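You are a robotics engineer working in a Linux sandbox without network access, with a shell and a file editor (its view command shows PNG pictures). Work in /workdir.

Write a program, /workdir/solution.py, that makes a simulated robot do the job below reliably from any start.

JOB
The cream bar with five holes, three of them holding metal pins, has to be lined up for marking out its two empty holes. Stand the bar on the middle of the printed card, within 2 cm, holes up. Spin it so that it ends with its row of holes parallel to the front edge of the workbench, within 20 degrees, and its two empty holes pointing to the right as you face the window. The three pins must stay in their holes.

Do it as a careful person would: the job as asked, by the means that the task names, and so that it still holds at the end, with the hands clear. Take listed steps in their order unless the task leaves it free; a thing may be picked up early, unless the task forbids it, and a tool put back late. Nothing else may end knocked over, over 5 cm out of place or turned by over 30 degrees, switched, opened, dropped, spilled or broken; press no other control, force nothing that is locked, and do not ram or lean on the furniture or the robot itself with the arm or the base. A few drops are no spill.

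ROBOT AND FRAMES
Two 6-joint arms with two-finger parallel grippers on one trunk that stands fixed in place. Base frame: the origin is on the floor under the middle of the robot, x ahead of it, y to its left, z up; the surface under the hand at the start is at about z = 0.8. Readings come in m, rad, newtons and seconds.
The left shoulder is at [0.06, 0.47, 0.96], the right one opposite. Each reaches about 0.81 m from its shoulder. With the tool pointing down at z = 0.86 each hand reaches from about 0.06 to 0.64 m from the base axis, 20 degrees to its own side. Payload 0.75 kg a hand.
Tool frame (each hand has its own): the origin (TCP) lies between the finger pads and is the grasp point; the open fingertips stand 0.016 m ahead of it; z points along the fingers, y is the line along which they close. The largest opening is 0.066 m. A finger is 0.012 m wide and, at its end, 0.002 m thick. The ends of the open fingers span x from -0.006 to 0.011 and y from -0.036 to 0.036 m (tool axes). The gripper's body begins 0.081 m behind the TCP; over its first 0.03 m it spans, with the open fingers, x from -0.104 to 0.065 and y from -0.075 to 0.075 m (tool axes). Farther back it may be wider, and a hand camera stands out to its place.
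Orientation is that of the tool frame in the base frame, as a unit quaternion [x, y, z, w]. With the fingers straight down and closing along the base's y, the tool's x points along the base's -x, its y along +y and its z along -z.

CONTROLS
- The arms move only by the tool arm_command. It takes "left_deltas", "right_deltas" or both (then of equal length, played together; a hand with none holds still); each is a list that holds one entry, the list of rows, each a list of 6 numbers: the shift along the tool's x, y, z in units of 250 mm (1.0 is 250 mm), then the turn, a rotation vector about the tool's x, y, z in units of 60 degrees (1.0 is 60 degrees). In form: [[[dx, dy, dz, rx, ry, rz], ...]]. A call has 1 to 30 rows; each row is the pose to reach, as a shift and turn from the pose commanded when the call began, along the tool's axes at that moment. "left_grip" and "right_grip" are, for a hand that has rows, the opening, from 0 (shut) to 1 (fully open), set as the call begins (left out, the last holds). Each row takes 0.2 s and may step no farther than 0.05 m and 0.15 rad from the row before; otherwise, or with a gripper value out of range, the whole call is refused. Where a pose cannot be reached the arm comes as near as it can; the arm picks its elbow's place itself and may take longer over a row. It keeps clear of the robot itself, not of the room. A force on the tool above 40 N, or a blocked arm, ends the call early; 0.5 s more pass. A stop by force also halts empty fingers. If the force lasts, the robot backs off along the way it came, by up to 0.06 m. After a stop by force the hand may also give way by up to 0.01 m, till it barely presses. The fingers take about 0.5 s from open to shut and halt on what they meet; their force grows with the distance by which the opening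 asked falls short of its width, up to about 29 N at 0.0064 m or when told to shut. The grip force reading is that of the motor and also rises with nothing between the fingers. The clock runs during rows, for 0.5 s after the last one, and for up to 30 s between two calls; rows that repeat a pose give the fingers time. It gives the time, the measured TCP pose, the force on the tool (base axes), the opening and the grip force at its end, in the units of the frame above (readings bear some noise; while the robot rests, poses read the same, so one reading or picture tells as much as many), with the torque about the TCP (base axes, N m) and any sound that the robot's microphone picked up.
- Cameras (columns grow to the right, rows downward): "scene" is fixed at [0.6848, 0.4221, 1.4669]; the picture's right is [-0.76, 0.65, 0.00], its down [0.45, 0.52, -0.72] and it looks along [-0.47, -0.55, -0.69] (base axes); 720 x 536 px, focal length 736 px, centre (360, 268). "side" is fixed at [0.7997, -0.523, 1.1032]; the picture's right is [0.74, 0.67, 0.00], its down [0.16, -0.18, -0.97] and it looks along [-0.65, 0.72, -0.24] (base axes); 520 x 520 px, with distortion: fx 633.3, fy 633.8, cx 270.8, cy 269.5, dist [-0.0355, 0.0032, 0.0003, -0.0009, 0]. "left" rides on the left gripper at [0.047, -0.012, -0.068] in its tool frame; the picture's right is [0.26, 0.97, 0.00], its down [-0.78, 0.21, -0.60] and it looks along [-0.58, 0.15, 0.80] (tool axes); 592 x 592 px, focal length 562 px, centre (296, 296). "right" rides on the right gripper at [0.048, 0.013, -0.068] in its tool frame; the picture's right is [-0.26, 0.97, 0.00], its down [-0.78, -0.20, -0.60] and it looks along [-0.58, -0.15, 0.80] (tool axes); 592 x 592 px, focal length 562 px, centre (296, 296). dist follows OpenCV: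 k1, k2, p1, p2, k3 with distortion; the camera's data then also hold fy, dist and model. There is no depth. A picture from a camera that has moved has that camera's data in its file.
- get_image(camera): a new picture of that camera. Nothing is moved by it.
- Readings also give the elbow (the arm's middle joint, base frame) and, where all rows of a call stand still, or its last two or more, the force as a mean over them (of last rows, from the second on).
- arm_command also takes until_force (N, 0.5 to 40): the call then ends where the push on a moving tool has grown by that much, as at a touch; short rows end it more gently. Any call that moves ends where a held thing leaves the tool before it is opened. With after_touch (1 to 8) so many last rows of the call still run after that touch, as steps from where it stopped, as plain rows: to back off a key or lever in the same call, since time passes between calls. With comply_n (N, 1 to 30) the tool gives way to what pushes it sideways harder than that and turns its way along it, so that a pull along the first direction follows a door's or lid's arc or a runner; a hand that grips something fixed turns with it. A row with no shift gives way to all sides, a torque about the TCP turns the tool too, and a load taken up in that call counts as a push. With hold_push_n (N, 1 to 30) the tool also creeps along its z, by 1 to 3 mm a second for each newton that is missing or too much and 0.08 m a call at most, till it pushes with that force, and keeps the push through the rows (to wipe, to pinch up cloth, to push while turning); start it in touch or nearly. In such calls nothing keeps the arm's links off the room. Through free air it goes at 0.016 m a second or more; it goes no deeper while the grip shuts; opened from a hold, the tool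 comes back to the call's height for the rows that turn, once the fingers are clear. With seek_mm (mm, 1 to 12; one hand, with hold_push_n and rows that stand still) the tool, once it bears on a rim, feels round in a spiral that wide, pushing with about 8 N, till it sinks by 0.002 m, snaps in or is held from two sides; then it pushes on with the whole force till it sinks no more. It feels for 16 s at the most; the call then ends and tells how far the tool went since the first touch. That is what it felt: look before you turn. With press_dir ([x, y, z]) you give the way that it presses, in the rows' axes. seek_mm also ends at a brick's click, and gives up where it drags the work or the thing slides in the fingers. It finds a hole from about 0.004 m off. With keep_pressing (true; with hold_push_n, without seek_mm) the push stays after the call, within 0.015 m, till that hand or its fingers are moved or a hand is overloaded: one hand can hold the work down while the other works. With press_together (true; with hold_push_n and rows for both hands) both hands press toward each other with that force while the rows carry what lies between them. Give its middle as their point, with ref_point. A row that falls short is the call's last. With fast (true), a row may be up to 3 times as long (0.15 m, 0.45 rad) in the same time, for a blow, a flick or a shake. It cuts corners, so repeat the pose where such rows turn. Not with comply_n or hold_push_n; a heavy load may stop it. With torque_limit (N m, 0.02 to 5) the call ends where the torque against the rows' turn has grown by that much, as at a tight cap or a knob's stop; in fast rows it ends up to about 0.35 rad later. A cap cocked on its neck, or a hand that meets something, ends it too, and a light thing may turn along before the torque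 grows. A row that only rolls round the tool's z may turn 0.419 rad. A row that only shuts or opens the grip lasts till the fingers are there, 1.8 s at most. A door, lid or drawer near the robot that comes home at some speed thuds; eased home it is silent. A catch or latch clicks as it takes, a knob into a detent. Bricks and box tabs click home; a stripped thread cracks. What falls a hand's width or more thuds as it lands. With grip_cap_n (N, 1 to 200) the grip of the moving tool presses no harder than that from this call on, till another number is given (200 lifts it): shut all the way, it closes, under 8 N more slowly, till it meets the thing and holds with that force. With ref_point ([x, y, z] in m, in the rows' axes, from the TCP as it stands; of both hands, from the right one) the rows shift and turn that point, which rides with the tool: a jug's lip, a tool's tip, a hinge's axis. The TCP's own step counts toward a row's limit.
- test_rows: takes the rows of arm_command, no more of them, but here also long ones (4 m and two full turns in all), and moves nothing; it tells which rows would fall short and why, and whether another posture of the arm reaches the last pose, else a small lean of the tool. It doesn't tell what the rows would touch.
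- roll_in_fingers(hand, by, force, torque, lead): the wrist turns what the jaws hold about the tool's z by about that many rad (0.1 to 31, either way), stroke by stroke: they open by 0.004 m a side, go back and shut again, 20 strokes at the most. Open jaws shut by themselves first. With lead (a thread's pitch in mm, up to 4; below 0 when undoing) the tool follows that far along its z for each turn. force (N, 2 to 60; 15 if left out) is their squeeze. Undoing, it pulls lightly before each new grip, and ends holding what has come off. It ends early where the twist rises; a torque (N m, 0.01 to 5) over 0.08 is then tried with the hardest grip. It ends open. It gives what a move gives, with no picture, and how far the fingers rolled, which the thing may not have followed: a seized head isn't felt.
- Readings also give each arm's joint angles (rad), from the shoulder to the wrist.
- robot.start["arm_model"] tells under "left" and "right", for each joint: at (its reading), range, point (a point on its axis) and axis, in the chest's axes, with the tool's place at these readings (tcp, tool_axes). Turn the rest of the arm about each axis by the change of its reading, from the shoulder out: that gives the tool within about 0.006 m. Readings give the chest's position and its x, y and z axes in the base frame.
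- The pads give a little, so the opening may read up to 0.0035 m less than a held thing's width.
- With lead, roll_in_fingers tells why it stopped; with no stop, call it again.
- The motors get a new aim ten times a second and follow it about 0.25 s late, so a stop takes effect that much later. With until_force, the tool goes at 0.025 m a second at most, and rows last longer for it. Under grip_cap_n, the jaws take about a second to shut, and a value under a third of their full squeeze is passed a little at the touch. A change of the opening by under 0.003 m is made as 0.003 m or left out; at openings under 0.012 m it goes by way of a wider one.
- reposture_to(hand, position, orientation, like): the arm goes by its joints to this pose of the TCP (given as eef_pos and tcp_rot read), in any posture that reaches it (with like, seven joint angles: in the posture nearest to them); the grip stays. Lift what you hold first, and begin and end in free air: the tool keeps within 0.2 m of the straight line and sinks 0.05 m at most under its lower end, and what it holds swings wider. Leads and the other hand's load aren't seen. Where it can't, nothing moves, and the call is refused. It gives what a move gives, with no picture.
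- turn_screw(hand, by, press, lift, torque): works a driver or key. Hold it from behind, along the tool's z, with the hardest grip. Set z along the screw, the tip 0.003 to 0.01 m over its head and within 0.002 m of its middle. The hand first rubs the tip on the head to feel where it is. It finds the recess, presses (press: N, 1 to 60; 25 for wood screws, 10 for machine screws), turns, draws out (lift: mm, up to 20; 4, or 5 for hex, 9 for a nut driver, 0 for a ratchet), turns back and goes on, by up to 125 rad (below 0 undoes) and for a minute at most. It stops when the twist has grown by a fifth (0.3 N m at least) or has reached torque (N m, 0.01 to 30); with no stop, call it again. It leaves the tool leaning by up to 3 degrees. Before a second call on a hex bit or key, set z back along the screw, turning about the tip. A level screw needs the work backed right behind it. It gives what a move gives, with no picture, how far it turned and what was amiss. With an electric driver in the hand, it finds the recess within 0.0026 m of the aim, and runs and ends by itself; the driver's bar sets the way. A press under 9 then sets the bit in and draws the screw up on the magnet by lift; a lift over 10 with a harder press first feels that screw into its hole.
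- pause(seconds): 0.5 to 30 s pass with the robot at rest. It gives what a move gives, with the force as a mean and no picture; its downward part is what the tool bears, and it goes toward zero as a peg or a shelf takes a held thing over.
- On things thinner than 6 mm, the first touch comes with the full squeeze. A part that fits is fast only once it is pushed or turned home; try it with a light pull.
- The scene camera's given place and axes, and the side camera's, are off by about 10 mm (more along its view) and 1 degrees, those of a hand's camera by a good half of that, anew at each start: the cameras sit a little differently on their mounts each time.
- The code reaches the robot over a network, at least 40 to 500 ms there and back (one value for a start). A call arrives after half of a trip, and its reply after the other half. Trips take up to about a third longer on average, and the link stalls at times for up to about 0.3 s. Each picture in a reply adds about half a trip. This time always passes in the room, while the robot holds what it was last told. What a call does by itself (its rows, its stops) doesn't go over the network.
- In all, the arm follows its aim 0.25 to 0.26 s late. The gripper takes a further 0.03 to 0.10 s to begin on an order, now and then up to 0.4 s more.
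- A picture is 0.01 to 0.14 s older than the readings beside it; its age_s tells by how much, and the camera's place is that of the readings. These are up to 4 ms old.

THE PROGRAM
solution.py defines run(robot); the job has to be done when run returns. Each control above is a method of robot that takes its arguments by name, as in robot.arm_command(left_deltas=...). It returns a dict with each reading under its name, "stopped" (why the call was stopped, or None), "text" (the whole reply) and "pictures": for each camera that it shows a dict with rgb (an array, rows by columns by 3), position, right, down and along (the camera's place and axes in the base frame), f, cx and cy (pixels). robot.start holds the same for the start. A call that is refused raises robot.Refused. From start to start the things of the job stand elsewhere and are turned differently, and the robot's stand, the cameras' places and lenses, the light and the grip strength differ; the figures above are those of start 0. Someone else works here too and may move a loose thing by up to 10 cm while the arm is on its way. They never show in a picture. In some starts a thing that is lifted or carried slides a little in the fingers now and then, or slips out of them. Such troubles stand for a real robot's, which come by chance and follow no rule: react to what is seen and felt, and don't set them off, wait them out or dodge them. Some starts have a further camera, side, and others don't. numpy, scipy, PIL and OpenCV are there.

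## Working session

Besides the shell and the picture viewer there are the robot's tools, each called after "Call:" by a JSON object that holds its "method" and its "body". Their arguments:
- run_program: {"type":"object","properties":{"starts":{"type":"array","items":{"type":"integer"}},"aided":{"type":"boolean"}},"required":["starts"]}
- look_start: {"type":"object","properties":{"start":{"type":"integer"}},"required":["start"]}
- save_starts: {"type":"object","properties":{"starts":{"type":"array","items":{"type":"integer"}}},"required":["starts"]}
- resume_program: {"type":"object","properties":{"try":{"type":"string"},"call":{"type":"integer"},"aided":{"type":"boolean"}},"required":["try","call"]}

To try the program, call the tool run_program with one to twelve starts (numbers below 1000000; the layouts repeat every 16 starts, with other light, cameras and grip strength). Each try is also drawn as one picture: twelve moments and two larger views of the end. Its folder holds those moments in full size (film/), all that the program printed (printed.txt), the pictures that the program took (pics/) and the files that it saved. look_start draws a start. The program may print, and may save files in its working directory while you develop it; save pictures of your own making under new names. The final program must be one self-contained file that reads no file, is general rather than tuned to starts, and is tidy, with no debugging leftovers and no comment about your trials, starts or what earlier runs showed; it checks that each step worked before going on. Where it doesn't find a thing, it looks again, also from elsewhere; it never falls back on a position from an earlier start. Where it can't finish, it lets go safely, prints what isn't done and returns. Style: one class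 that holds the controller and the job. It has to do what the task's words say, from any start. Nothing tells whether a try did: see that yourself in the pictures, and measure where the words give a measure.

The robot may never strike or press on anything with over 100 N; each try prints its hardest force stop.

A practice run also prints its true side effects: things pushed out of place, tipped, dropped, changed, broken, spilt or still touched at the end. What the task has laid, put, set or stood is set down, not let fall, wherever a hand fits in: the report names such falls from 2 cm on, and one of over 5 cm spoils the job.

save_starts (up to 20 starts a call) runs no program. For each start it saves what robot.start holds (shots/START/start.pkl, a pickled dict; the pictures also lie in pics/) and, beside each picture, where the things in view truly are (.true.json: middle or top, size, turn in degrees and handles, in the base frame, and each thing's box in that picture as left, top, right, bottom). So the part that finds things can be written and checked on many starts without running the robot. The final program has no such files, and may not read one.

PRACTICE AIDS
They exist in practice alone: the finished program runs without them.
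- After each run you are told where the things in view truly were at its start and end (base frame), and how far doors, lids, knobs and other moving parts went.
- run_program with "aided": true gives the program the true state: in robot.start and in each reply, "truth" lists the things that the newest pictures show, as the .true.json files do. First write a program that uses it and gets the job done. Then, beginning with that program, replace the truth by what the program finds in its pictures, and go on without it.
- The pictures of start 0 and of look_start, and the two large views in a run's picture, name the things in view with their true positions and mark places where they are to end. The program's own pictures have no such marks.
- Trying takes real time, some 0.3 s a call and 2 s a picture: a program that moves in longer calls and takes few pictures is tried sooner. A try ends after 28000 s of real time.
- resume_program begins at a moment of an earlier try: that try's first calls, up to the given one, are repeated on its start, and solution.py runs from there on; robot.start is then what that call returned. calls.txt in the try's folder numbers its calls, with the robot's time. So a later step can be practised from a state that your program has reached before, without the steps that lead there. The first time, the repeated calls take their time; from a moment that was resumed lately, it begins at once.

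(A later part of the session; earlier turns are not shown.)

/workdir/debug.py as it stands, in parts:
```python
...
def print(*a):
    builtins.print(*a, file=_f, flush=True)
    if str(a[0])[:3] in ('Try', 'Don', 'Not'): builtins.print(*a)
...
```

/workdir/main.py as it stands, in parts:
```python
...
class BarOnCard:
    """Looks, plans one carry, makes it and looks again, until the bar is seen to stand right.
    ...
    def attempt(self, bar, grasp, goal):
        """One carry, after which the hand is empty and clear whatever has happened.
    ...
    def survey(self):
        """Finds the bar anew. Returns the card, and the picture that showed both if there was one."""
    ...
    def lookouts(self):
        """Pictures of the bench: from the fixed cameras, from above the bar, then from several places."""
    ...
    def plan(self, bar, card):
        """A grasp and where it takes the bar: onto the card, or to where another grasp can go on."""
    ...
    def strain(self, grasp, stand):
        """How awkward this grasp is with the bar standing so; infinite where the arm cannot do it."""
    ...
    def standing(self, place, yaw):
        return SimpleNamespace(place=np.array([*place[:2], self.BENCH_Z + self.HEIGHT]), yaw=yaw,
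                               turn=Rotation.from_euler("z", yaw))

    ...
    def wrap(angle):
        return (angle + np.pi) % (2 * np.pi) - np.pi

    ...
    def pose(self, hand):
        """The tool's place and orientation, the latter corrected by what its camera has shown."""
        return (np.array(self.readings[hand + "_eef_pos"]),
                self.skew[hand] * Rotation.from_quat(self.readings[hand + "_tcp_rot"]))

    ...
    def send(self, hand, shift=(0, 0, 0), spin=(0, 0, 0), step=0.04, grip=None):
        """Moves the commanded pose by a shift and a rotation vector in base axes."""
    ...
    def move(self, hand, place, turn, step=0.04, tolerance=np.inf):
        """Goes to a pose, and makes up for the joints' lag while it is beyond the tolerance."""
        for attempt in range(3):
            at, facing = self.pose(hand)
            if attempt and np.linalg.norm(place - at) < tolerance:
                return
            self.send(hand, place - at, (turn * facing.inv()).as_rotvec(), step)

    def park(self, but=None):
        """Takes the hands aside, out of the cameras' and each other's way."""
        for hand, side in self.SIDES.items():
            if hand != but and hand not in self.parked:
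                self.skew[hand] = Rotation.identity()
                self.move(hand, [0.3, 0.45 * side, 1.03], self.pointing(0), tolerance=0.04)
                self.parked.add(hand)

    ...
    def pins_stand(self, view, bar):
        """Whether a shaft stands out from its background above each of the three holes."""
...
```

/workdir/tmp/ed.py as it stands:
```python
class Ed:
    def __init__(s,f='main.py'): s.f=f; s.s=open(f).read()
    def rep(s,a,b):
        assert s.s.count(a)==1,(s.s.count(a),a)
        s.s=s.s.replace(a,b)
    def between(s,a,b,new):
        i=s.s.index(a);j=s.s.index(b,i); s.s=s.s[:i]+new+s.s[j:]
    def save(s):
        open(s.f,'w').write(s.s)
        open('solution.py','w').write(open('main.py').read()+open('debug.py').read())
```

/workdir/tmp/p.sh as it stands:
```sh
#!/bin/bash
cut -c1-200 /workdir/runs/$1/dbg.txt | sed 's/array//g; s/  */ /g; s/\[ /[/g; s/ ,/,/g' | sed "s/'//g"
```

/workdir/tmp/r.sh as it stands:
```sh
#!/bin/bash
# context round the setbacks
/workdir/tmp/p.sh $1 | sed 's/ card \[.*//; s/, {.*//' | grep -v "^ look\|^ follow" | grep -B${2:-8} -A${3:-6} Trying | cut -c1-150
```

Call:
{"method": "run_program", "body": {"starts": [116,117,118,119,120,121,122,123,124,125,126,127], "aided": true}}

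```text
start 116: the program ran to its end; ended at 64 s after 46 calls; force stops 0; side effects: none; picture: runs/017_start116/film.png
truly, at the start (base frame, m): pin rack middle [0.45, 0.15, 0.811], turned -30.0 degrees; test card middle [0.348, -0.019, 0.8], turned -133.0 degrees; dowel pin middle [0.402, 0.178, 0.831], turned -30.0 degrees; dowel pin middle [0.426, 0.164, 0.831], turned -30.0 degrees; dowel pin middle [0.45, 0.15, 0.831], turned -30.0 degrees
truly, at the end (base frame, m): pin rack middle [0.347, -0.024, 0.811], turned -90.0 degrees; test card middle [0.348, -0.019, 0.8], turned -133.0 degrees; silver housing bushing middle [0.57, -0.68, 0.829], slid to 0.0 (shut 0.0, open 0.012); bearing housing middle [0.57, -0.68, 0.812], turned -90.0 degrees; medium bolt middle [0.693, -0.451, 0.807], turned -76.0 degrees
truly, parts that move: silver housing bushing slides from 0 (shut) to 12 (open) mm: 0 at the start, 0 to 0 on the way, 0 at the end
Trying FAULT bar [-78.6  25.    0. ] 13
Trying again, because the bar is not where it was seen.
Done: the bar stands 5 mm off the card's middle, 0 deg askew, with its three pins in.

start 117: the program ran to its end; ended at 87 s after 76 calls; force stops 0; side effects: none; picture: runs/017_start117/film.png
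truly, at the start (base frame, m): pin rack middle [0.45, 0.1, 0.811], turned -30.0 degrees; test card middle [0.325, -0.171, 0.8], turned 12.0 degrees; test block middle [0.595, 0.74, 0.834], turned -102.0 degrees; bench scale tare button middle [0.559, 0.873, 0.819], slid to -0.0 (shut 0.0, open 0.002); dowel pin middle [0.45, 0.1, 0.831], turned -30.0 degrees; dowel pin middle [0.426, 0.114, 0.831], turned -30.0 degrees; dowel pin middle [0.402, 0.128, 0.831], turned -30.0 degrees; bench scale middle [0.645, 0.928, 0.809], turned -90.0 degrees; test block middle [0.745, 0.76, 0.834], turned -82.0 degrees
truly, at the end (base frame, m): pin rack middle [0.328, -0.167, 0.811], turned -90.0 degrees; test card middle [0.324, -0.171, 0.8], turned 12.0 degrees; dowel pin middle [0.328, -0.167, 0.831], turned -90.0 degrees; dowel pin middle [0.328, -0.139, 0.831], turned -90.0 degrees; dowel pin middle [0.328, -0.111, 0.831], turned -90.0 degrees
truly, parts that move: bench scale tare button slides from 0 (shut) to 2 (open) mm: -0 at the start, -0 to -0 on the way, -0 at the end; vise release button slides from 0 (shut) to 6 (open) mm: -0 at the start, -0 to -0 on the way, -0 at the end
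Trying FAULT bar [  3.4 -24.8   0. ] 12
Trying again, because the hand's camera lost the bar.
Done: the bar stands 8 mm off the card's middle, 1 deg askew, with its three pins in.

start 118: the program ran to its end; ended at 64 s after 60 calls; force stops 0; side effects: none; picture: runs/017_start118/film.png
truly, at the start (base frame, m): pin rack middle [0.45, 0.15, 0.811], turned -30.0 degrees; test card middle [0.382, -0.044, 0.8], turned -90.0 degrees; dowel pin middle [0.402, 0.178, 0.831], turned -30.0 degrees; dowel pin middle [0.426, 0.164, 0.831], turned -30.0 degrees; dowel pin middle [0.45, 0.15, 0.831], turned -30.0 degrees
truly, at the end (base frame, m): pin rack middle [0.38, -0.051, 0.811], turned -90.0 degrees; test card middle [0.382, -0.044, 0.8], turned -90.0 degrees; silver housing bushing middle [0.57, -0.68, 0.829], slid to 0.0 (shut 0.0, open 0.012); bearing housing middle [0.57, -0.68, 0.812], turned -90.0 degrees; medium bolt middle [0.693, -0.451, 0.807], turned -76.0 degrees
truly, parts that move: vise release button slides from 0 (shut) to 6 (open) mm: -0 at the start, -0 to -0 on the way, -0 at the end; silver housing bushing slides from 0 (shut) to 12 (open) mm: 0 at the start, 0 to 0 on the way, 0 at the end
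Trying FAULT card [ 85.9 -22.2   0. ] 7
Trying again, because the bar slid too far down the fingers.
Done: the bar stands 8 mm off the card's middle, 0 deg askew, with its three pins in.

start 119: the program ran to its end; ended at 80 s after 72 calls; force stops 0; side effects: none; picture: runs/017_start119/film.png
truly, at the start (base frame, m): pin rack middle [0.45, 0.15, 0.811], turned -30.0 degrees; test card middle [0.405, -0.083, 0.8], turned 16.0 degrees; dowel pin middle [0.402, 0.178, 0.831], turned -30.0 degrees; dowel pin middle [0.426, 0.164, 0.831], turned -30.0 degrees; dowel pin middle [0.45, 0.15, 0.831], turned -30.0 degrees
truly, at the end (base frame, m): pin rack middle [0.414, -0.076, 0.811], turned -90.0 degrees; test card middle [0.405, -0.083, 0.8], turned 16.0 degrees; silver housing bushing middle [0.57, -0.68, 0.829], slid to 0.0 (shut 0.0, open 0.012); bearing housing middle [0.57, -0.68, 0.812], turned -90.0 degrees; dowel pin middle [0.414, -0.076, 0.831], turned -89.0 degrees; medium bolt middle [0.693, -0.451, 0.807], turned -76.0 degrees; red housing bushing middle [0.57, -0.745, 0.829], slid to 0.0 (shut 0.0, open 0.012)
truly, parts that move: silver housing bushing slides from 0 (shut) to 12 (open) mm: 0 at the start, 0 to 0 on the way, 0 at the end; red housing bushing slides from 0 (shut) to 12 (open) mm: 0 at the start, 0 to 0 on the way, 0 at the end
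Trying FAULT card [13.4 21.8  0. ] 1
Done: the bar stands 10 mm off the card's middle, 1 deg askew, with its three pins in.

start 120: the program ran to its end; ended at 99 s after 68 calls; force stops 0; side effects: none; picture: runs/017_start120/film.png
truly, at the start (base frame, m): pin rack middle [0.45, 0.1, 0.811], turned -30.0 degrees; test card middle [0.352, -0.1, 0.8], turned 89.0 degrees; dowel pin middle [0.402, 0.128, 0.831], turned -30.0 degrees; dowel pin middle [0.426, 0.114, 0.831], turned -30.0 degrees; dowel pin middle [0.45, 0.1, 0.831], turned -30.0 degrees
truly, at the end (base frame, m): pin rack middle [0.353, -0.1, 0.811], turned -89.0 degrees; test card middle [0.352, -0.1, 0.8], turned 89.0 degrees; dowel pin middle [0.353, -0.1, 0.831], turned -89.0 degrees; silver housing bushing middle [0.57, -0.73, 0.829], slid to 0.0 (shut 0.0, open 0.012); bearing housing middle [0.57, -0.73, 0.812], turned -90.0 degrees; dowel pin middle [0.352, -0.072, 0.831], turned -89.0 degrees
truly, parts that move: silver housing bushing slides from 0 (shut) to 12 (open) mm: 0 at the start, 0 to 0 on the way, 0 at the end
Trying FAULT card [75.8 15.8  0. ] -14
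Done: the bar stands 3 mm off the card's middle, 2 deg askew, with its three pins in.

start 121: the program ran to its end; ended at 91 s after 79 calls; force stops 0; side effects: none; picture: runs/017_start121/film.png
truly, at the start (base frame, m): pin rack middle [0.5, 0.1, 0.811], turned -30.0 degrees; test card middle [0.364, -0.162, 0.8], turned -165.0 degrees; dowel pin middle [0.452, 0.128, 0.831], turned -30.0 degrees; dowel pin middle [0.476, 0.114, 0.831], turned -30.0 degrees; dowel pin middle [0.5, 0.1, 0.831], turned -30.0 degrees
truly, at the end (base frame, m): pin rack middle [0.361, -0.163, 0.811], turned -92.0 degrees; test card middle [0.364, -0.162, 0.8], turned -165.0 degrees; dowel pin middle [0.361, -0.163, 0.831], turned -92.0 degrees; dowel pin middle [0.362, -0.135, 0.831], turned -92.0 degrees; dowel pin middle [0.363, -0.107, 0.831], turned -92.0 degrees
Trying FAULT bar [-41.8  54.9   0. ] -15
Trying again, because the bar is not where it was seen.
Done: the bar stands 5 mm off the card's middle, 2 deg askew, with its three pins in.

start 122: the program ran to its end; ended at 89 s after 70 calls; force stops 0; side effects: none; picture: runs/017_start122/film.png
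truly, at the start (base frame, m): pin rack middle [0.5, 0.15, 0.811], turned -30.0 degrees; test card middle [0.411, -0.124, 0.8], turned -63.0 degrees; dowel pin middle [0.452, 0.178, 0.831], turned -30.0 degrees; dowel pin middle [0.476, 0.164, 0.831], turned -30.0 degrees; dowel pin middle [0.5, 0.15, 0.831], turned -30.0 degrees
truly, at the end (base frame, m): pin rack middle [0.416, -0.117, 0.811], turned -90.0 degrees; test card middle [0.411, -0.124, 0.8], turned -63.0 degrees; dowel pin middle [0.416, -0.117, 0.831], turned -90.0 degrees; dowel pin middle [0.416, -0.089, 0.831], turned -90.0 degrees; silver housing bushing middle [0.62, -0.68, 0.829], slid to 0.0 (shut 0.0, open 0.012); bearing housing middle [0.62, -0.68, 0.812], turned -90.0 degrees
truly, parts that move: silver housing bushing slides from 0 (shut) to 12 (open) mm: 0 at the start, 0 to 0 on the way, 0 at the end
Trying FAULT card [ -9.9 -97.9   0. ] -12
Done: the bar stands 10 mm off the card's middle, 0 deg askew, with its three pins in.

start 123: the program ran to its end; ended at 85 s after 76 calls; force stops 0; side effects: none; picture: runs/017_start123/film.png
truly, at the start (base frame, m): pin rack middle [0.45, 0.05, 0.811], turned -30.0 degrees; test card middle [0.35, -0.245, 0.8], turned -79.0 degrees; dowel pin middle [0.402, 0.078, 0.831], turned -30.0 degrees; dowel pin middle [0.426, 0.064, 0.831], turned -30.0 degrees; dowel pin middle [0.45, 0.05, 0.831], turned -30.0 degrees
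truly, at the end (base frame, m): pin rack middle [0.351, -0.238, 0.811], turned -89.0 degrees; test card middle [0.35, -0.245, 0.8], turned -79.0 degrees; dowel pin middle [0.351, -0.238, 0.831], turned -89.0 degrees; dowel pin middle [0.351, -0.21, 0.831], turned -89.0 degrees; dowel pin middle [0.35, -0.182, 0.831], turned -89.0 degrees
Trying FAULT bar [ 30.3 -16.5   0. ] -7
Done: the bar stands 8 mm off the card's middle, 1 deg askew, with its three pins in.

start 124: the program ran to its end; ended at 66 s after 45 calls; force stops 0; side effects: none; picture: runs/017_start124/film.png
truly, at the start (base frame, m): pin rack middle [0.4, 0.1, 0.811], turned -30.0 degrees; test card middle [0.308, -0.087, 0.8], turned -82.0 degrees; dowel pin middle [0.352, 0.128, 0.831], turned -30.0 degrees; dowel pin middle [0.376, 0.114, 0.831], turned -30.0 degrees; dowel pin middle [0.4, 0.1, 0.831], turned -30.0 degrees
truly, at the end (base frame, m): pin rack middle [0.313, -0.085, 0.811], turned -89.0 degrees; test card middle [0.308, -0.087, 0.8], turned -82.0 degrees; silver housing bushing middle [0.52, -0.73, 0.829], slid to 0.0 (shut 0.0, open 0.012); medium bolt middle [0.643, -0.501, 0.807], turned -76.0 degrees; bearing housing middle [0.52, -0.73, 0.812], turned -90.0 degrees; dowel pin middle [0.313, -0.085, 0.831], turned -89.0 degrees; medium bolt middle [0.652, -0.526, 0.807], turned -8.0 degrees; parts bin middle [0.664, -0.54, 0.838], turned -90.0 degrees; short bolt middle [0.671, -0.53, 0.814], turned -139.0 degrees; dowel pin middle [0.313, -0.057, 0.831], turned -89.0 degrees; short bolt middle [0.675, -0.528, 0.807], turned -123.0 degrees; medium bolt middle [0.683, -0.508, 0.807], turned -112.0 degrees; medium bolt middle [0.683, -0.534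, 0.807], turned -124.0 degrees
truly, parts that move: silver housing bushing slides from 0 (shut) to 12 (open) mm: 0 at the start, 0 to 0 on the way, 0 at the end; vise release button slides from 0 (shut) to 6 (open) mm: -0 at the start, -0 to -0 on the way, -0 at the end
Trying FAULT bar [ 59.9 -70.7   0. ] 0
Trying again, because the bar is not where it was seen.
Done: the bar stands 2 mm off the card's middle, 1 deg askew, with its three pins in.

start 125: the program ran to its end; ended at 91 s after 73 calls; force stops 0; side effects: none; picture: runs/017_start125/film.png
truly, at the start (base frame, m): pin rack middle [0.45, 0.1, 0.811], turned -30.0 degrees; test card middle [0.363, -0.168, 0.8], turned 73.0 degrees; dowel pin middle [0.402, 0.128, 0.831], turned -30.0 degrees; dowel pin middle [0.426, 0.114, 0.831], turned -30.0 degrees; dowel pin middle [0.45, 0.1, 0.831], turned -30.0 degrees
truly, at the end (base frame, m): pin rack middle [0.367, -0.168, 0.811], turned -89.0 degrees; test card middle [0.363, -0.168, 0.8], turned 73.0 degrees; dowel pin middle [0.367, -0.168, 0.831], turned -89.0 degrees; dowel pin middle [0.367, -0.14, 0.831], turned -89.0 degrees; dowel pin middle [0.367, -0.112, 0.831], turned -90.0 degrees; silver housing bushing middle [0.57, -0.73, 0.829], slid to 0.0 (shut 0.0, open 0.012); bearing housing middle [0.57, -0.73, 0.812], turned -90.0 degrees
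truly, parts that move: silver housing bushing slides from 0 (shut) to 12 (open) mm: 0 at the start, 0 to 0 on the way, 0 at the end
Trying FAULT bar [-40.4  42.7   0. ] -17
Trying again, because the bar is not where it was seen.
Done: the bar stands 7 mm off the card's middle, 1 deg askew, with its three pins in.

start 126: the program ran to its end; ended at 163 s after 109 calls; force stops 0; side effects: none; picture: runs/017_start126/film.png
truly, at the start (base frame, m): pin rack middle [0.45, 0.15, 0.811], turned -30.0 degrees; test card middle [0.353, -0.063, 0.8], turned 26.0 degrees; dowel pin middle [0.402, 0.178, 0.831], turned -30.0 degrees; dowel pin middle [0.426, 0.164, 0.831], turned -30.0 degrees; dowel pin middle [0.45, 0.15, 0.831], turned -30.0 degrees
truly, at the end (base frame, m): pin rack middle [0.357, -0.056, 0.811], turned -90.0 degrees; test card middle [0.353, -0.063, 0.8], turned 26.0 degrees; bearing housing middle [0.57, -0.68, 0.812], turned -90.0 degrees; dowel pin middle [0.357, -0.056, 0.831], turned -89.0 degrees; medium bolt middle [0.693, -0.451, 0.807], turned -76.0 degrees
truly, parts that move: vise release button slides from 0 (shut) to 6 (open) mm: -0 at the start, -0 to -0 on the way, -0 at the end
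Trying FAULT bar [-55.9  -5.1   0. ] -6
Trying again, because the bar is not where it was seen.
Trying again, because the arm was stopped (stopped in row 2 (left hand): the held thing left the tool; the commanded pose is now the measured one).
Trying again, because the bar slid too far down the fingers.
Trying again, because the bar slid too far down the fingers.
Done: the bar stands 8 mm off the card's middle, 0 deg askew, with its three pins in.

start 127: the program ran to its end; ended at 48 s after 40 calls; force stops 0; side effects: none; picture: runs/017_start127/film.png
truly, at the start (base frame, m): pin rack middle [0.45, 0.15, 0.811], turned -30.0 degrees; test card middle [0.337, -0.003, 0.8], turned 53.0 degrees; dowel pin middle [0.402, 0.178, 0.831], turned -30.0 degrees; dowel pin middle [0.426, 0.164, 0.831], turned -30.0 degrees; dowel pin middle [0.45, 0.15, 0.831], turned -30.0 degrees
truly, at the end (base frame, m): pin rack middle [0.333, 0.0, 0.811], turned -91.0 degrees; test card middle [0.337, -0.003, 0.8], turned 53.0 degrees; bearing housing middle [0.57, -0.68, 0.812], turned -90.0 degrees; dowel pin middle [0.334, 0.056, 0.831], turned -91.0 degrees; medium bolt middle [0.693, -0.451, 0.807], turned -76.0 degrees
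Trying FAULT bar [-58.1   5.8   0. ] -16
Trying again, because the bar is not where it was seen.
Done: the bar stands 4 mm off the card's middle, 0 deg askew, with its three pins in.
```

```bash
cd /workdir && cat > tmp/fault2.py <<'EOF'


class Fault(Dbg):
    """Fixed cameras are blinded for the bar or the card."""
    def __init__(s, r):
        super().__init__(r)
        s.rng = np.random.default_rng(int(np.asarray(r.start['pictures']['scene']['rgb']).sum()) % 100000)
        s.blind = [('bar',), ('card',), ('bar', 'card')][s.rng.integers(3)]
        s.side = s.rng.random() < 0.35
        if not s.side: r.start['pictures'].pop('side', None)
        print('Trying FAULT blind', s.blind, 'side', s.side)
    def find_bar(s, v):
        return None if v.camera == 'scene' and 'bar' in s.blind else super().find_bar(v)
    def find_card(s, v, bar):
        return None if v.camera == 'scene' and 'card' in s.blind else super().find_card(v, bar)


def run(robot):
    j = Fault(robot)
    try: j.run()
    finally: pickle.dump(j.log, open('log.pkl', 'wb'))
EOF
cat main.py debug.py tmp/fault2.py > solution.py; python -c "import solution"
```

```text
(no output)
```

Call:
{"method": "run_program", "body": {"starts": [128,129,130,131,132,133,134,135,136,137,138,139], "aided": true}}

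```text
start 128: the program ran to its end; ended at 107 s after 87 calls; force stops 0; side effects: none; picture: runs/018_start128/film.png
truly, at the start (base frame, m): pin rack middle [0.4, 0.1, 0.811], turned -30.0 degrees; test card middle [0.457, -0.08, 0.8], turned 0.0 degrees; dowel pin middle [0.352, 0.128, 0.831], turned -30.0 degrees; dowel pin middle [0.376, 0.114, 0.831], turned -30.0 degrees; dowel pin middle [0.4, 0.1, 0.831], turned -30.0 degrees; parts bin middle [0.732, -0.061, 0.838], turned -92.0 degrees
truly, at the end (base frame, m): pin rack middle [0.458, -0.079, 0.811], turned -90.0 degrees; test card middle [0.459, -0.08, 0.8], turned -1.0 degrees; dowel pin middle [0.458, -0.079, 0.831], turned -90.0 degrees; dowel pin middle [0.458, -0.051, 0.831], turned -90.0 degrees; dowel pin middle [0.458, -0.023, 0.831], turned -90.0 degrees; test block middle [0.545, 0.74, 0.834], turned -102.0 degrees
truly, parts that move: vise release button slides from 0 (shut) to 6 (open) mm: -0 at the start, -0 to -0 on the way, -0 at the end; vise handle turns from 0 (shut) to 360 (open) degrees: 0 at the start, 0 to 0 on the way, 0 at the end
Trying FAULT blind ('bar',) side False
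Done: the bar stands 1 mm off the card's middle, 1 deg askew, with its three pins in.

start 129: the program ran to its end; ended at 84 s after 69 calls; force stops 0; side effects: none; picture: runs/018_start129/film.png
truly, at the start (base frame, m): pin rack middle [0.45, 0.1, 0.811], turned -30.0 degrees; test card middle [0.439, -0.053, 0.8], turned -46.0 degrees; dowel pin middle [0.402, 0.128, 0.831], turned -30.0 degrees; dowel pin middle [0.426, 0.114, 0.831], turned -30.0 degrees; dowel pin middle [0.45, 0.1, 0.831], turned -30.0 degrees
truly, at the end (base frame, m): pin rack middle [0.444, -0.049, 0.811], turned -92.0 degrees; test card middle [0.439, -0.053, 0.8], turned -46.0 degrees; dowel pin middle [0.443, -0.049, 0.831], turned -93.0 degrees; dowel pin middle [0.445, -0.021, 0.831], turned -93.0 degrees; dowel pin middle [0.446, 0.007, 0.831], turned -93.0 degrees; parts bin middle [0.782, -0.061, 0.838], turned -92.0 degrees
truly, parts that move: silver housing bushing slides from 0 (shut) to 12 (open) mm: 0 at the start, 0 to 0 on the way, 0 at the end
Trying FAULT blind ('card',) side False
Done: the bar stands 6 mm off the card's middle, 1 deg askew, with its three pins in.

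start 130: the program ran to its end; ended at 148 s after 93 calls; force stops 0; side effects: none; picture: runs/018_start130/film.png
truly, at the start (base frame, m): pin rack middle [0.4, 0.05, 0.811], turned -30.0 degrees; test card middle [0.311, -0.215, 0.8], turned 19.0 degrees; dowel pin middle [0.352, 0.078, 0.831], turned -30.0 degrees; dowel pin middle [0.376, 0.064, 0.831], turned -30.0 degrees; dowel pin middle [0.4, 0.05, 0.831], turned -30.0 degrees
truly, at the end (base frame, m): pin rack middle [0.309, -0.215, 0.811], turned -91.0 degrees; test card middle [0.312, -0.215, 0.8], turned 18.0 degrees; dowel pin middle [0.309, -0.215, 0.831], turned -90.0 degrees; dowel pin middle [0.309, -0.187, 0.831], turned -91.0 degrees; dowel pin middle [0.309, -0.159, 0.831], turned -91.0 degrees; test block middle [0.545, 0.69, 0.834], turned -102.0 degrees; medium bolt middle [0.652, -0.577, 0.807], turned -8.0 degrees; parts bin middle [0.664, -0.59, 0.838], turned -90.0 degrees; short bolt middle [0.671, -0.58, 0.814], turned -139.0 degrees
truly, parts that move: vise release button slides from 0 (shut) to 6 (open) mm: -0 at the start, -0 to -0 on the way, -0 at the end
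Trying FAULT blind ('card',) side True
Done: the bar stands 4 mm off the card's middle, 1 deg askew, with its three pins in.

start 131: the program ran to its end; ended at 115 s after 89 calls; force stops 0; side effects: none; picture: runs/018_start131/film.png
truly, at the start (base frame, m): pin rack middle [0.45, 0.15, 0.811], turned -30.0 degrees; test card middle [0.465, -0.015, 0.8], turned -90.0 degrees; dowel pin middle [0.402, 0.178, 0.831], turned -30.0 degrees; dowel pin middle [0.426, 0.164, 0.831], turned -30.0 degrees; dowel pin middle [0.45, 0.15, 0.831], turned -30.0 degrees
truly, at the end (base frame, m): pin rack middle [0.467, -0.016, 0.811], turned -91.0 degrees; test card middle [0.465, -0.015, 0.8], turned -90.0 degrees; silver housing bushing middle [0.57, -0.68, 0.829], slid to 0.0 (shut 0.0, open 0.012); bearing housing middle [0.57, -0.68, 0.812], turned -90.0 degrees; red housing bushing middle [0.57, -0.745, 0.829], slid to 0.0 (shut 0.0, open 0.012)
truly, parts that move: silver housing bushing slides from 0 (shut) to 12 (open) mm: 0 at the start, 0 to 0 on the way, 0 at the end; red housing bushing slides from 0 (shut) to 12 (open) mm: 0 at the start, 0 to 0 on the way, 0 at the end
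Trying FAULT blind ('bar', 'card') side True
Trying again, because the bar slid too far down the fingers.
Done: the bar stands 4 mm off the card's middle, 0 deg askew, with its three pins in.

start 132: the program ran to its end; ended at 53 s after 40 calls; force stops 0; side effects: none; picture: runs/018_start132/film.png
truly, at the start (base frame, m): pin rack middle [0.45, 0.15, 0.811], turned -30.0 degrees; test card middle [0.348, -0.019, 0.8], turned -132.0 degrees; dowel pin middle [0.402, 0.178, 0.831], turned -30.0 degrees; dowel pin middle [0.426, 0.164, 0.831], turned -30.0 degrees; dowel pin middle [0.45, 0.15, 0.831], turned -30.0 degrees
truly, at the end (base frame, m): pin rack middle [0.347, -0.024, 0.811], turned -91.0 degrees; test card middle [0.348, -0.019, 0.8], turned -133.0 degrees; dowel pin middle [0.347, -0.024, 0.831], turned -91.0 degrees; dowel pin middle [0.348, 0.004, 0.831], turned -91.0 degrees; dowel pin middle [0.348, 0.032, 0.831], turned -91.0 degrees
truly, parts that move: silver housing bushing slides from 0 (shut) to 12 (open) mm: 0 at the start, 0 to 0 on the way, 0 at the end; red housing bushing slides from 0 (shut) to 12 (open) mm: 0 at the start, 0 to 0 on the way, 0 at the end
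Trying FAULT blind ('bar',) side True
Not done: the bar stands 3 mm off the card's middle, 0 deg askew, but not all three pins are seen in their holes.

start 133: the program ran to its end; ended at 113 s after 79 calls; force stops 0; side effects: none; picture: runs/018_start133/film.png
truly, at the start (base frame, m): pin rack middle [0.45, 0.1, 0.811], turned -30.0 degrees; test card middle [0.325, -0.171, 0.8], turned 12.0 degrees; dowel pin middle [0.402, 0.128, 0.831], turned -30.0 degrees; dowel pin middle [0.426, 0.114, 0.831], turned -30.0 degrees; dowel pin middle [0.45, 0.1, 0.831], turned -30.0 degrees
truly, at the end (base frame, m): pin rack middle [0.33, -0.167, 0.811], turned -90.0 degrees; test card middle [0.325, -0.171, 0.8], turned 12.0 degrees; dowel pin middle [0.33, -0.111, 0.831], turned -90.0 degrees; dowel pin middle [0.33, -0.139, 0.831], turned -90.0 degrees; dowel pin middle [0.33, -0.167, 0.831], turned -90.0 degrees
truly, parts that move: silver housing bushing slides from 0 (shut) to 12 (open) mm: 0 at the start, 0 to 0 on the way, 0 at the end; vise release button slides from 0 (shut) to 6 (open) mm: -0 at the start, -0 to -0 on the way, -0 at the end
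Trying FAULT blind ('bar',) side False
Done: the bar stands 7 mm off the card's middle, 0 deg askew, with its three pins in.

start 134: the program ran to its end; ended at 64 s after 48 calls; force stops 0; side effects: none; picture: runs/018_start134/film.png
truly, at the start (base frame, m): pin rack middle [0.45, 0.15, 0.811], turned -30.0 degrees; test card middle [0.382, -0.044, 0.8], turned -90.0 degrees; dowel pin middle [0.402, 0.178, 0.831], turned -30.0 degrees; dowel pin middle [0.426, 0.164, 0.831], turned -30.0 degrees; dowel pin middle [0.45, 0.15, 0.831], turned -30.0 degrees
truly, at the end (base frame, m): pin rack middle [0.383, -0.05, 0.811], turned -89.0 degrees; test card middle [0.382, -0.044, 0.8], turned -90.0 degrees; dowel pin middle [0.383, -0.05, 0.831], turned -89.0 degrees; dowel pin middle [0.383, -0.022, 0.831], turned -89.0 degrees; dowel pin middle [0.382, 0.006, 0.831], turned -89.0 degrees
Trying FAULT blind ('bar', 'card') side False
Done: the bar stands 9 mm off the card's middle, 1 deg askew, with its three pins in.

start 135: the program ran to its end; ended at 97 s after 76 calls; force stops 0; side effects: none; picture: runs/018_start135/film.png
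truly, at the start (base frame, m): pin rack middle [0.45, 0.15, 0.811], turned -30.0 degrees; test card middle [0.405, -0.083, 0.8], turned 16.0 degrees; dowel pin middle [0.402, 0.178, 0.831], turned -30.0 degrees; dowel pin middle [0.426, 0.164, 0.831], turned -30.0 degrees; dowel pin middle [0.45, 0.15, 0.831], turned -30.0 degrees
truly, at the end (base frame, m): pin rack middle [0.406, -0.085, 0.811], turned -91.0 degrees; test card middle [0.404, -0.083, 0.8], turned 16.0 degrees; silver housing bushing middle [0.57, -0.68, 0.829], slid to 0.0 (shut 0.0, open 0.012); bearing housing middle [0.57, -0.68, 0.812], turned -90.0 degrees; dowel pin middle [0.407, -0.085, 0.831], turned -90.0 degrees
truly, parts that move: silver housing bushing slides from 0 (shut) to 12 (open) mm: 0 at the start, 0 to 0 on the way, 0 at the end
Trying FAULT blind ('bar',) side True
Done: the bar stands 5 mm off the card's middle, 0 deg askew, with its three pins in.

start 136: the program ran to its end; ended at 81 s after 65 calls; force stops 0; side effects: none; picture: runs/018_start136/film.png
truly, at the start (base frame, m): pin rack middle [0.45, 0.1, 0.811], turned -30.0 degrees; test card middle [0.352, -0.1, 0.8], turned 89.0 degrees; dowel pin middle [0.402, 0.128, 0.831], turned -30.0 degrees; dowel pin middle [0.426, 0.114, 0.831], turned -30.0 degrees; dowel pin middle [0.45, 0.1, 0.831], turned -30.0 degrees
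truly, at the end (base frame, m): pin rack middle [0.355, -0.093, 0.811], turned -89.0 degrees; test card middle [0.352, -0.1, 0.8], turned 89.0 degrees; dowel pin middle [0.355, -0.093, 0.831], turned -89.0 degrees; silver housing bushing middle [0.57, -0.73, 0.829], slid to 0.0 (shut 0.0, open 0.012); bearing housing middle [0.57, -0.73, 0.812], turned -90.0 degrees; dowel pin middle [0.354, -0.065, 0.831], turned -89.0 degrees
truly, parts that move: vise release button slides from 0 (shut) to 6 (open) mm: -0 at the start, -0 to -0 on the way, -0 at the end; silver housing bushing slides from 0 (shut) to 12 (open) mm: 0 at the start, 0 to 0 on the way, 0 at the end
Trying FAULT blind ('card',) side True
Done: the bar stands 6 mm off the card's middle, 1 deg askew, with its three pins in.

start 137: the program ran to its end; ended at 108 s after 97 calls; force stops 0; side effects: none; picture: runs/018_start137/film.png
truly, at the start (base frame, m): pin rack middle [0.5, 0.1, 0.811], turned -30.0 degrees; test card middle [0.364, -0.162, 0.8], turned -165.0 degrees; dowel pin middle [0.452, 0.128, 0.831], turned -30.0 degrees; dowel pin middle [0.476, 0.114, 0.831], turned -30.0 degrees; dowel pin middle [0.5, 0.1, 0.831], turned -30.0 degrees
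truly, at the end (base frame, m): pin rack middle [0.363, -0.167, 0.811], turned -91.0 degrees; test card middle [0.364, -0.163, 0.8], turned -166.0 degrees; dowel pin middle [0.364, -0.167, 0.831], turned -91.0 degrees; dowel pin middle [0.364, -0.139, 0.831], turned -91.0 degrees; dowel pin middle [0.365, -0.111, 0.831], turned -92.0 degrees
Trying FAULT blind ('card',) side True
Trying again, because the bar slid too far down the fingers.
Done: the bar stands 4 mm off the card's middle, 1 deg askew, with its three pins in.

start 138: the program ran to its end; ended at 173 s after 144 calls; force stops 0; side effects: none; picture: runs/018_start138/film.png
truly, at the start (base frame, m): pin rack middle [0.5, 0.15, 0.811], turned -30.0 degrees; test card middle [0.411, -0.124, 0.8], turned -63.0 degrees; dowel pin middle [0.452, 0.178, 0.831], turned -30.0 degrees; dowel pin middle [0.476, 0.164, 0.831], turned -30.0 degrees; dowel pin middle [0.5, 0.15, 0.831], turned -30.0 degrees
truly, at the end (base frame, m): pin rack middle [0.413, -0.122, 0.811], turned -84.0 degrees; test card middle [0.412, -0.125, 0.8], turned -62.0 degrees; dowel pin middle [0.413, -0.122, 0.831], turned -87.0 degrees; dowel pin middle [0.41, -0.094, 0.831], turned -85.0 degrees; dowel pin middle [0.407, -0.066, 0.831], turned -86.0 degrees
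truly, parts that move: vise release button slides from 0 (shut) to 6 (open) mm: -0 at the start, -0 to -0 on the way, -0 at the end
Trying FAULT blind ('card',) side False
Trying again, because the arm was stopped (stopped in row 2 (left hand): the held thing left the tool; the commanded pose is now the measured one).
Trying again, because the arm was stopped (stopped in row 2 (right hand): the held thing left the tool; the commanded pose is now the measured one).
Done: the bar stands 3 mm off the card's middle, 1 deg askew, with its three pins in.

start 139: the program ran to its end; ended at 110 s after 88 calls; force stops 0; side effects: none; picture: runs/018_start139/film.png
truly, at the start (base frame, m): pin rack middle [0.45, 0.05, 0.811], turned -30.0 degrees; test card middle [0.35, -0.245, 0.8], turned -79.0 degrees; dowel pin middle [0.402, 0.078, 0.831], turned -30.0 degrees; dowel pin middle [0.426, 0.064, 0.831], turned -30.0 degrees; dowel pin middle [0.45, 0.05, 0.831], turned -30.0 degrees
truly, at the end (base frame, m): pin rack middle [0.354, -0.244, 0.811], turned -90.0 degrees; test card middle [0.35, -0.245, 0.8], turned -79.0 degrees; dowel pin middle [0.354, -0.244, 0.831], turned -91.0 degrees; dowel pin middle [0.354, -0.216, 0.831], turned -91.0 degrees; dowel pin middle [0.354, -0.188, 0.831], turned -91.0 degrees; test block middle [0.595, 0.69, 0.834], turned -102.0 degrees
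truly, parts that move: vise release button slides from 0 (shut) to 6 (open) mm: -0 at the start, -0 to -0 on the way, -0 at the end
Trying FAULT blind ('card',) side False
Done: the bar stands 2 mm off the card's middle, 0 deg askew, with its three pins in.
```

```bash
cd /workdir && cat > tmp/moved.py <<'EOF'
import glob,re,numpy as np
n=0
for f in sorted(glob.glob('runs/0*_start*/dbg.txt')):
    prev=None; n+=1
    for line in open(f):
        m=re.search(r'gap ([\d.]+).*bar \[([^\]]*)\].*card \[([^\]]*)\]',line)
        if not m: continue
        try:
            gap=float(m[1]); b=np.array(eval('['+m[2]+']')); c=np.array(eval('['+m[3]+']'))
        except Exception: continue
        if prev is not None:
            if gap>60 and prev[0]>60 and len(b)==3 and len(prev[1])==3 and np.linalg.norm(b-prev[1])>0.006: print(f,'BAR',prev[1],b,line[:40])
            if len(c)==2 and len(prev[2])==2 and np.linalg.norm(c-prev[2])>0.006: print(f,'CARD',prev[2],c,line[:40])
        prev=(gap,b,c if len(c)==2 else (prev[2] if prev else c))
print(n)
EOF
python tmp/moved.py; tmp/r.sh 018_start138 4 3 | head -60
```

```text
runs/014_start19/dbg.txt CARD [ 0.465 -0.015] [ 0.471 -0.016]   65.2 carry r d[34.  -8.4  3. ] -> [466
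48
Trying FAULT blind (card,) side False
 2.3 park l d[-26.5 311.9 23.2] -> [301.7 447.7 1027. ] gap 66.0 G 0.0 Fz 3.4 bar [0.5, 0.15, 0.811] y-30.0 t0
 4.9 park r d[24.6 -361.8 -42.9] -> [299. -446. 1028.1] gap 66.0 G 0.1 Fz 6.2 bar [0.5, 0.15, 0.811] y-30.0 t0
 find (([497.9, 152.2, 822. ]), ([0.1, 0.1, -30.4]), 0.98
--
 innovation [-0.1 -0.2 0. ] [0.2 -0.6 -0.1]
 43.6 carry l d[-19.1 -28. -13.9] -> [418.1 41. 843.2] gap 43.3 G 33.2 Fz -1.6 bar [0.422, 0.037, 0.827] y-69.0 t1
 innovation [-0. -0.3 0. ] [0.1 -0.7 -0.2]
 45.8 carry l d[-18.5 -28.5 -2.2] -> [402.3 13. 845. ] gap 26.0 G 0.0 Fz 0.0 bar [0.411, 0.022, 0.811] y-77.0 t0
Trying again, because the arm was stopped (stopped in row 2 (left hand): the held thing left the tool; the commanded pose is now the measured one).
 46.8 let_go l d[0 0 0] -> [401.7 13.2 844.8] gap 66.0 G 0.1 Fz -1.8 bar [0.411, 0.022, 0.811] y-77.0 t0
 48.8 let_go l d[-1.4 11.1 84.5] -> [396.6 24.5 910.9] gap 66.0 G 0.0 Fz -10.2 bar [0.411, 0.022, 0.811] y-77.0 t0
 51.9 park l d[-96.6 425.5 119.1] -> [301.6 452.9 1031.8] gap 66.0 G 0.1 Fz 3.8 bar [0.411, 0.022, 0.811] y-77.0 t0
--
 innovation [0.1 0.3 0.1] [-0.1 -0.3 -0.5]
 118.2 carry r d[11.3 -33.1 3.2] -> [394.9 -94.6 838.9] gap 43.7 G 32.9 Fz -7.3 bar [0.393, -0.098, 0.827] y-88.0 t0
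 innovation [-0.1 0.4 -0.1] [-0.1 -0.2 -0.1]
 120.4 carry r d[9.3 -31.8 -1. ] -> [404.7 -125.5 842. ] gap 26.0 G 0.1 Fz 1.9 bar [0.401, -0.118, 0.811] y-83.0 t0
Trying again, because the arm was stopped (stopped in row 2 (right hand): the held thing left the tool; the commanded pose is now the measured one).
 121.7 let_go r d[0 0 0] -> [404.7 -125.5 841.9] gap 66.0 G 0.0 Fz 0.6 bar [0.401, -0.118, 0.811] y-83.0 t0
 123.6 let_go r d[-0.5 -0.9 88.1] -> [401.7 -127.8 914.8] gap 66.0 G 0.2 Fz -9.8 bar [0.401, -0.118, 0.811] y-83.0 t0
 127.0 park r d[-101.7 -322.2 115.2] -> [303.4 -449.7 1036.5] gap 66.0 G 0.1 Fz 4.0 bar [0.401, -0.118, 0.811] y-83.0 t0
```

```bash
cd /workdir && for f in runs/0*_start*/dbg.txt; do grep -m1 -o "bar \[[^]]*\] y[-0-9.]*" $f; done | sort | uniq -c; cat > tmp/reach.py <<'EOF'
import pickle,numpy as np,types,sys
sys.path.insert(0,'.')
import main
st=pickle.load(open('shots/1/start.pkl','rb'))
R=types.SimpleNamespace(start=st)
j=main.BarOnCard(R)
print(st['arm_model']['left']['point'][1], st['chest position'])
for yaw in (-90,-75,-105,-30,0,-60):
    print('yaw',yaw)
    for y in np.arange(-0.35,0.36,0.05):
        xs=[x for x in np.arange(0.2,0.75,0.005) if np.isfinite(min(j.strain(g,j.standing([x,y],np.radians(yaw))) for g in j.grasps))]
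        print(f'{y:.2f}:{max(xs):.3f}',end=' ')
    print()
EOF
python tmp/reach.py
```

```text
      2 bar [0.4, 0.05, 0.811] y-30.0
      5 bar [0.4, 0.1, 0.811] y-30.0
      4 bar [0.45, 0.05, 0.811] y-30.0
     11 bar [0.45, 0.1, 0.811] y-30.0
     20 bar [0.45, 0.15, 0.811] y-30.0
      3 bar [0.5, 0.1, 0.811] y-30.0
      3 bar [0.5, 0.15, 0.811] y-30.0
[0.06, 0.47, 0.0] [0.0, 0.0002, 0.96]
yaw -90
-0.35:0.640 -0.30:0.635 -0.25:0.630 -0.20:0.615 -0.15:0.595 -0.10:0.575 -0.05:0.545 -0.00:0.505 0.05:0.515 0.10:0.550 0.15:0.580 0.20:0.600 0.25:0.615 0.30:0.630 0.35:0.635 
yaw -75
-0.35:0.630 -0.30:0.615 -0.25:0.605 -0.20:0.590 -0.15:0.570 -0.10:0.545 -0.05:0.515 -0.00:0.480 0.05:0.525 0.10:0.565 0.15:0.590 0.20:0.615 0.25:0.630 0.30:0.645 0.35:0.650 
yaw -105
-0.35:0.665 -0.30:0.660 -0.25:0.650 -0.20:0.640 -0.15:0.620 -0.10:0.595 -0.05:0.565 -0.00:0.530 0.05:0.495 0.10:0.535 0.15:0.560 0.20:0.585 0.25:0.600 0.30:0.615 0.35:0.630 
yaw -30
-0.35:0.670 -0.30:0.655 -0.25:0.635 -0.20:0.610 -0.15:0.575 -0.10:0.530 -0.05:0.480 -0.00:0.490 0.05:0.540 0.10:0.580 0.15:0.610 0.20:0.640 0.25:0.660 0.30:0.675 0.35:0.685 
yaw 0
-0.35:0.685 -0.30:0.675 -0.25:0.655 -0.20:0.630 -0.15:0.605 -0.10:0.565 -0.05:0.520 -0.00:0.460 0.05:0.520 0.10:0.565 0.15:0.600 0.20:0.630 0.25:0.655 0.30:0.675 0.35:0.685 
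yaw -60
-0.35:0.645 -0.30:0.625 -0.25:0.600 -0.20:0.575 -0.15:0.545 -0.10:0.520 -0.05:0.485 -0.00:0.490 0.05:0.535 0.10:0.575 0.15:0.605 0.20:0.625 0.25:0.645 0.30:0.655 0.35:0.665 
```

```bash
cd /workdir && cp main.py tmp/main_v16.py && cat > tmp/e17.py <<'EOF'
import sys; sys.path.insert(0,'tmp')
from ed import Ed
e=Ed()
e.rep("    MAX_DISTANCE, MAX_ANGLE = 0.02, np.radians(20)\n","    GOOD_DISTANCE, GOOD_ANGLE = 0.012, np.radians(10)  # well inside the job's limits, as cameras err\n")
e.rep("    CARRIES = 15\n","    FRESH_STARTS, CARRIES = 3, 12\n")
e.between("    def run(self):","    def attempt(self",'''    def run(self):
        for _ in range(self.FRESH_STARTS):
            try:
                outcome = self.line_up()
                break
            except (Setback, self.robot.Refused) as trouble:
                outcome = f"Not done: the bar is not known to be lined up on the card, because {trouble}."
        with suppress(Setback, self.robot.Refused):
            self.park()
        print(outcome)

    def line_up(self):
        """Carries the bar until it is seen to stand right, and tells how that has ended."""
        for carries_left in range(self.CARRIES, -1, -1):
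            card, together = self.survey()
            distance = np.linalg.norm((card.place - self.bar.place)[:2])
            angle = abs(self.wrap(self.bar.yaw - self.edge.right))
            state = (f"the bar stands {distance * 1000:.0f} mm off the card's middle"
                     f" and {np.degrees(angle):.0f} deg askew")
            if together and distance < self.GOOD_DISTANCE and angle < self.GOOD_ANGLE:
                if any(self.pins_stand(view) for view in self.lookouts()):
                    return f"Done: {state}, with its three pins in."
                return f"Not done: {state}, but not all three pins are seen in their holes."
            if carries_left:
                self.attempt(self.bar, *self.plan(self.bar, card))
        return f"Not done: {state}."

''')
e.rep('''after which the hand is empty and clear whatever has happened.''','''after which the hand is empty whatever has happened.''')
e.rep('''        """Finds the bar anew. Returns the card, and the picture that showed both if there was one."""''','''        """Finds the bar anew. Returns the card, and whether one picture showed them both."""''')
e.rep("                return seen_card, view\n","                return seen_card, True\n")
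e.rep("        return card, None\n","        return card, False\n")
e.rep('''        """Sets down what the hand holds, opens it and draws it up clear of the pins."""''','''        """Sets down what the hand holds and opens it."""''')
e.rep('''                    self.send(hand, grip=1)
        at, facing = self.pose(hand)
        missing = self.BENCH_Z + 0.13 - at[2]
''','''                    self.send(hand, grip=1)

    def withdraw(self, hand):
        """Draws a hand that is low over the bench back along its fingers, clear of the pins."""
        at, facing = self.pose(hand)
        missing = self.BENCH_Z + 0.13 - at[2]
''')
e.rep('''                self.skew[hand] = Rotation.identity()
                self.move(hand, [0.3''','''                self.withdraw(hand)
                self.skew[hand] = Rotation.identity()
                self.move(hand, [0.3''')
e.rep('''    def pins_stand(self, view, bar):
        """Whether a shaft stands out from its background above each of the three holes."""
''','''    def pins_stand(self, view):
        """Whether a shaft stands out from its background above each of the three holes."""
        bar = self.find_bar(view)
        if not bar:
            return False
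''')
e.save()
EOF
python tmp/e17.py && python -c "import solution" && awk 'length>118{print FILENAME": "FNR": "length}' main.py; sed -n 48,135p main.py
```

```text
main.py: 509: 120

    def __init__(self, robot):
        self.robot = robot
        self.readings = robot.start
        self.skew = {hand: Rotation.identity() for hand in self.SIDES}
        self.mounts = {}
        self.bar = self.card = self.edge = None
        self.parked = set()
        self.grasps = [SimpleNamespace(hand=hand, facing=facing, lean=np.radians(lean), failures=0)
                       for hand in self.SIDES for facing, leans in self.LEANS.items() for lean in leans]

    # ------------------------------------------------------------------ the job

    def run(self):
        for _ in range(self.FRESH_STARTS):
            try:
                outcome = self.line_up()
                break
            except (Setback, self.robot.Refused) as trouble:
                outcome = f"Not done: the bar is not known to be lined up on the card, because {trouble}."
        with suppress(Setback, self.robot.Refused):
            self.park()
        print(outcome)

    def line_up(self):
        """Carries the bar until it is seen to stand right, and tells how that has ended."""
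        for carries_left in range(self.CARRIES, -1, -1):
            card, together = self.survey()
            distance = np.linalg.norm((card.place - self.bar.place)[:2])
            angle = abs(self.wrap(self.bar.yaw - self.edge.right))
            state = (f"the bar stands {distance * 1000:.0f} mm off the card's middle"
                     f" and {np.degrees(angle):.0f} deg askew")
            if together and distance < self.GOOD_DISTANCE and angle < self.GOOD_ANGLE:
                if any(self.pins_stand(view) for view in self.lookouts()):
                    return f"Done: {state}, with its three pins in."
                return f"Not done: {state}, but not all three pins are seen in their holes."
            if carries_left:
                self.attempt(self.bar, *self.plan(self.bar, card))
        return f"Not done: {state}."

    def attempt(self, bar, grasp, goal):
        """One carry, after which the hand is empty whatever has happened.

        The arm and the survey disagree a little on where the bar stands; the goal is shifted likewise.
        """
        self.calibrate(grasp.hand)
        hold = None
        try:
            seen = self.approach(grasp, bar)
            grasp = self.best_lean(grasp, seen, self.shifted(goal, seen.place - bar.place))
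            hold = self.pick(grasp, seen)
            self.carry(hold, self.shifted(goal, hold.origin - bar.place))
        except (Setback, self.robot.Refused) as trouble:
            print(f"Trying again, because {trouble}.")
            grasp.failures += hold is None
        self.let_go(grasp.hand, hold)

    def survey(self):
        """Finds the bar anew. Returns the card, and whether one picture showed them both."""
        self.bar = card = None
        for view in self.lookouts():
            self.edge = self.edge or self.find_front_edge(view)
            seen_bar = self.find_bar(view)
            if seen_bar and view.camera in self.SIDES:
                seen_bar = self.level(view, seen_bar, seen_bar.yaw)
            seen_card = self.edge and self.find_card(view, seen_bar)
            if seen_bar and seen_card:
                self.bar = seen_bar
                return seen_card, True
            self.bar, card = self.bar or seen_bar, card or seen_card
            if self.bar and card and np.linalg.norm(self.bar.place - card.place) > 0.15:
                break
        for name, thing in (("bench's front edge", self.edge), ("bar with its pins", self.bar), ("card", card)):
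            if not thing:
                raise Setback(f"the {name} was not found")
        return card, False

    def lookouts(self):
        """Pictures of the bench: from the fixed cameras, from above the bar, then from several places."""
        self.park()
        for camera in ("scene", "side"):
            if camera in self.robot.start["pictures"]:
                yield self.look(camera)
        if self.bar:
            grasp = min(self.grasps, key=lambda grasp: self.strain(grasp, self.bar))
            if np.isfinite(self.strain(grasp, self.bar)):
                self.calibrate(grasp.hand)
                yield self.look_down_on(self.bar, grasp, 0.27)
```

```bash
cd /workdir && cat > tmp/e18.py <<'EOF'
import sys; sys.path.insert(0,'tmp')
from ed import Ed
e=Ed()
e.rep("""        for shift in np.vstack([np.outer([0, -0.008, -0.016], self.UP), 0.008 * np.eye(3)[:2], -0.008 * np.eye(3)[:2]]):
""","""        for shift in 0.008 * np.array([[0, 0, 0], [0, 0, -1], [0, 0, -2],
                                       [1, 0, 0], [-1, 0, 0], [0, 1, 0], [0, -1, 0]]):
""")
e.save()
EOF
python tmp/e18.py && python -c "import solution" && awk 'length>112{print FILENAME": "FNR": "length}' main.py
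```

```text
main.py: 595: 118
```

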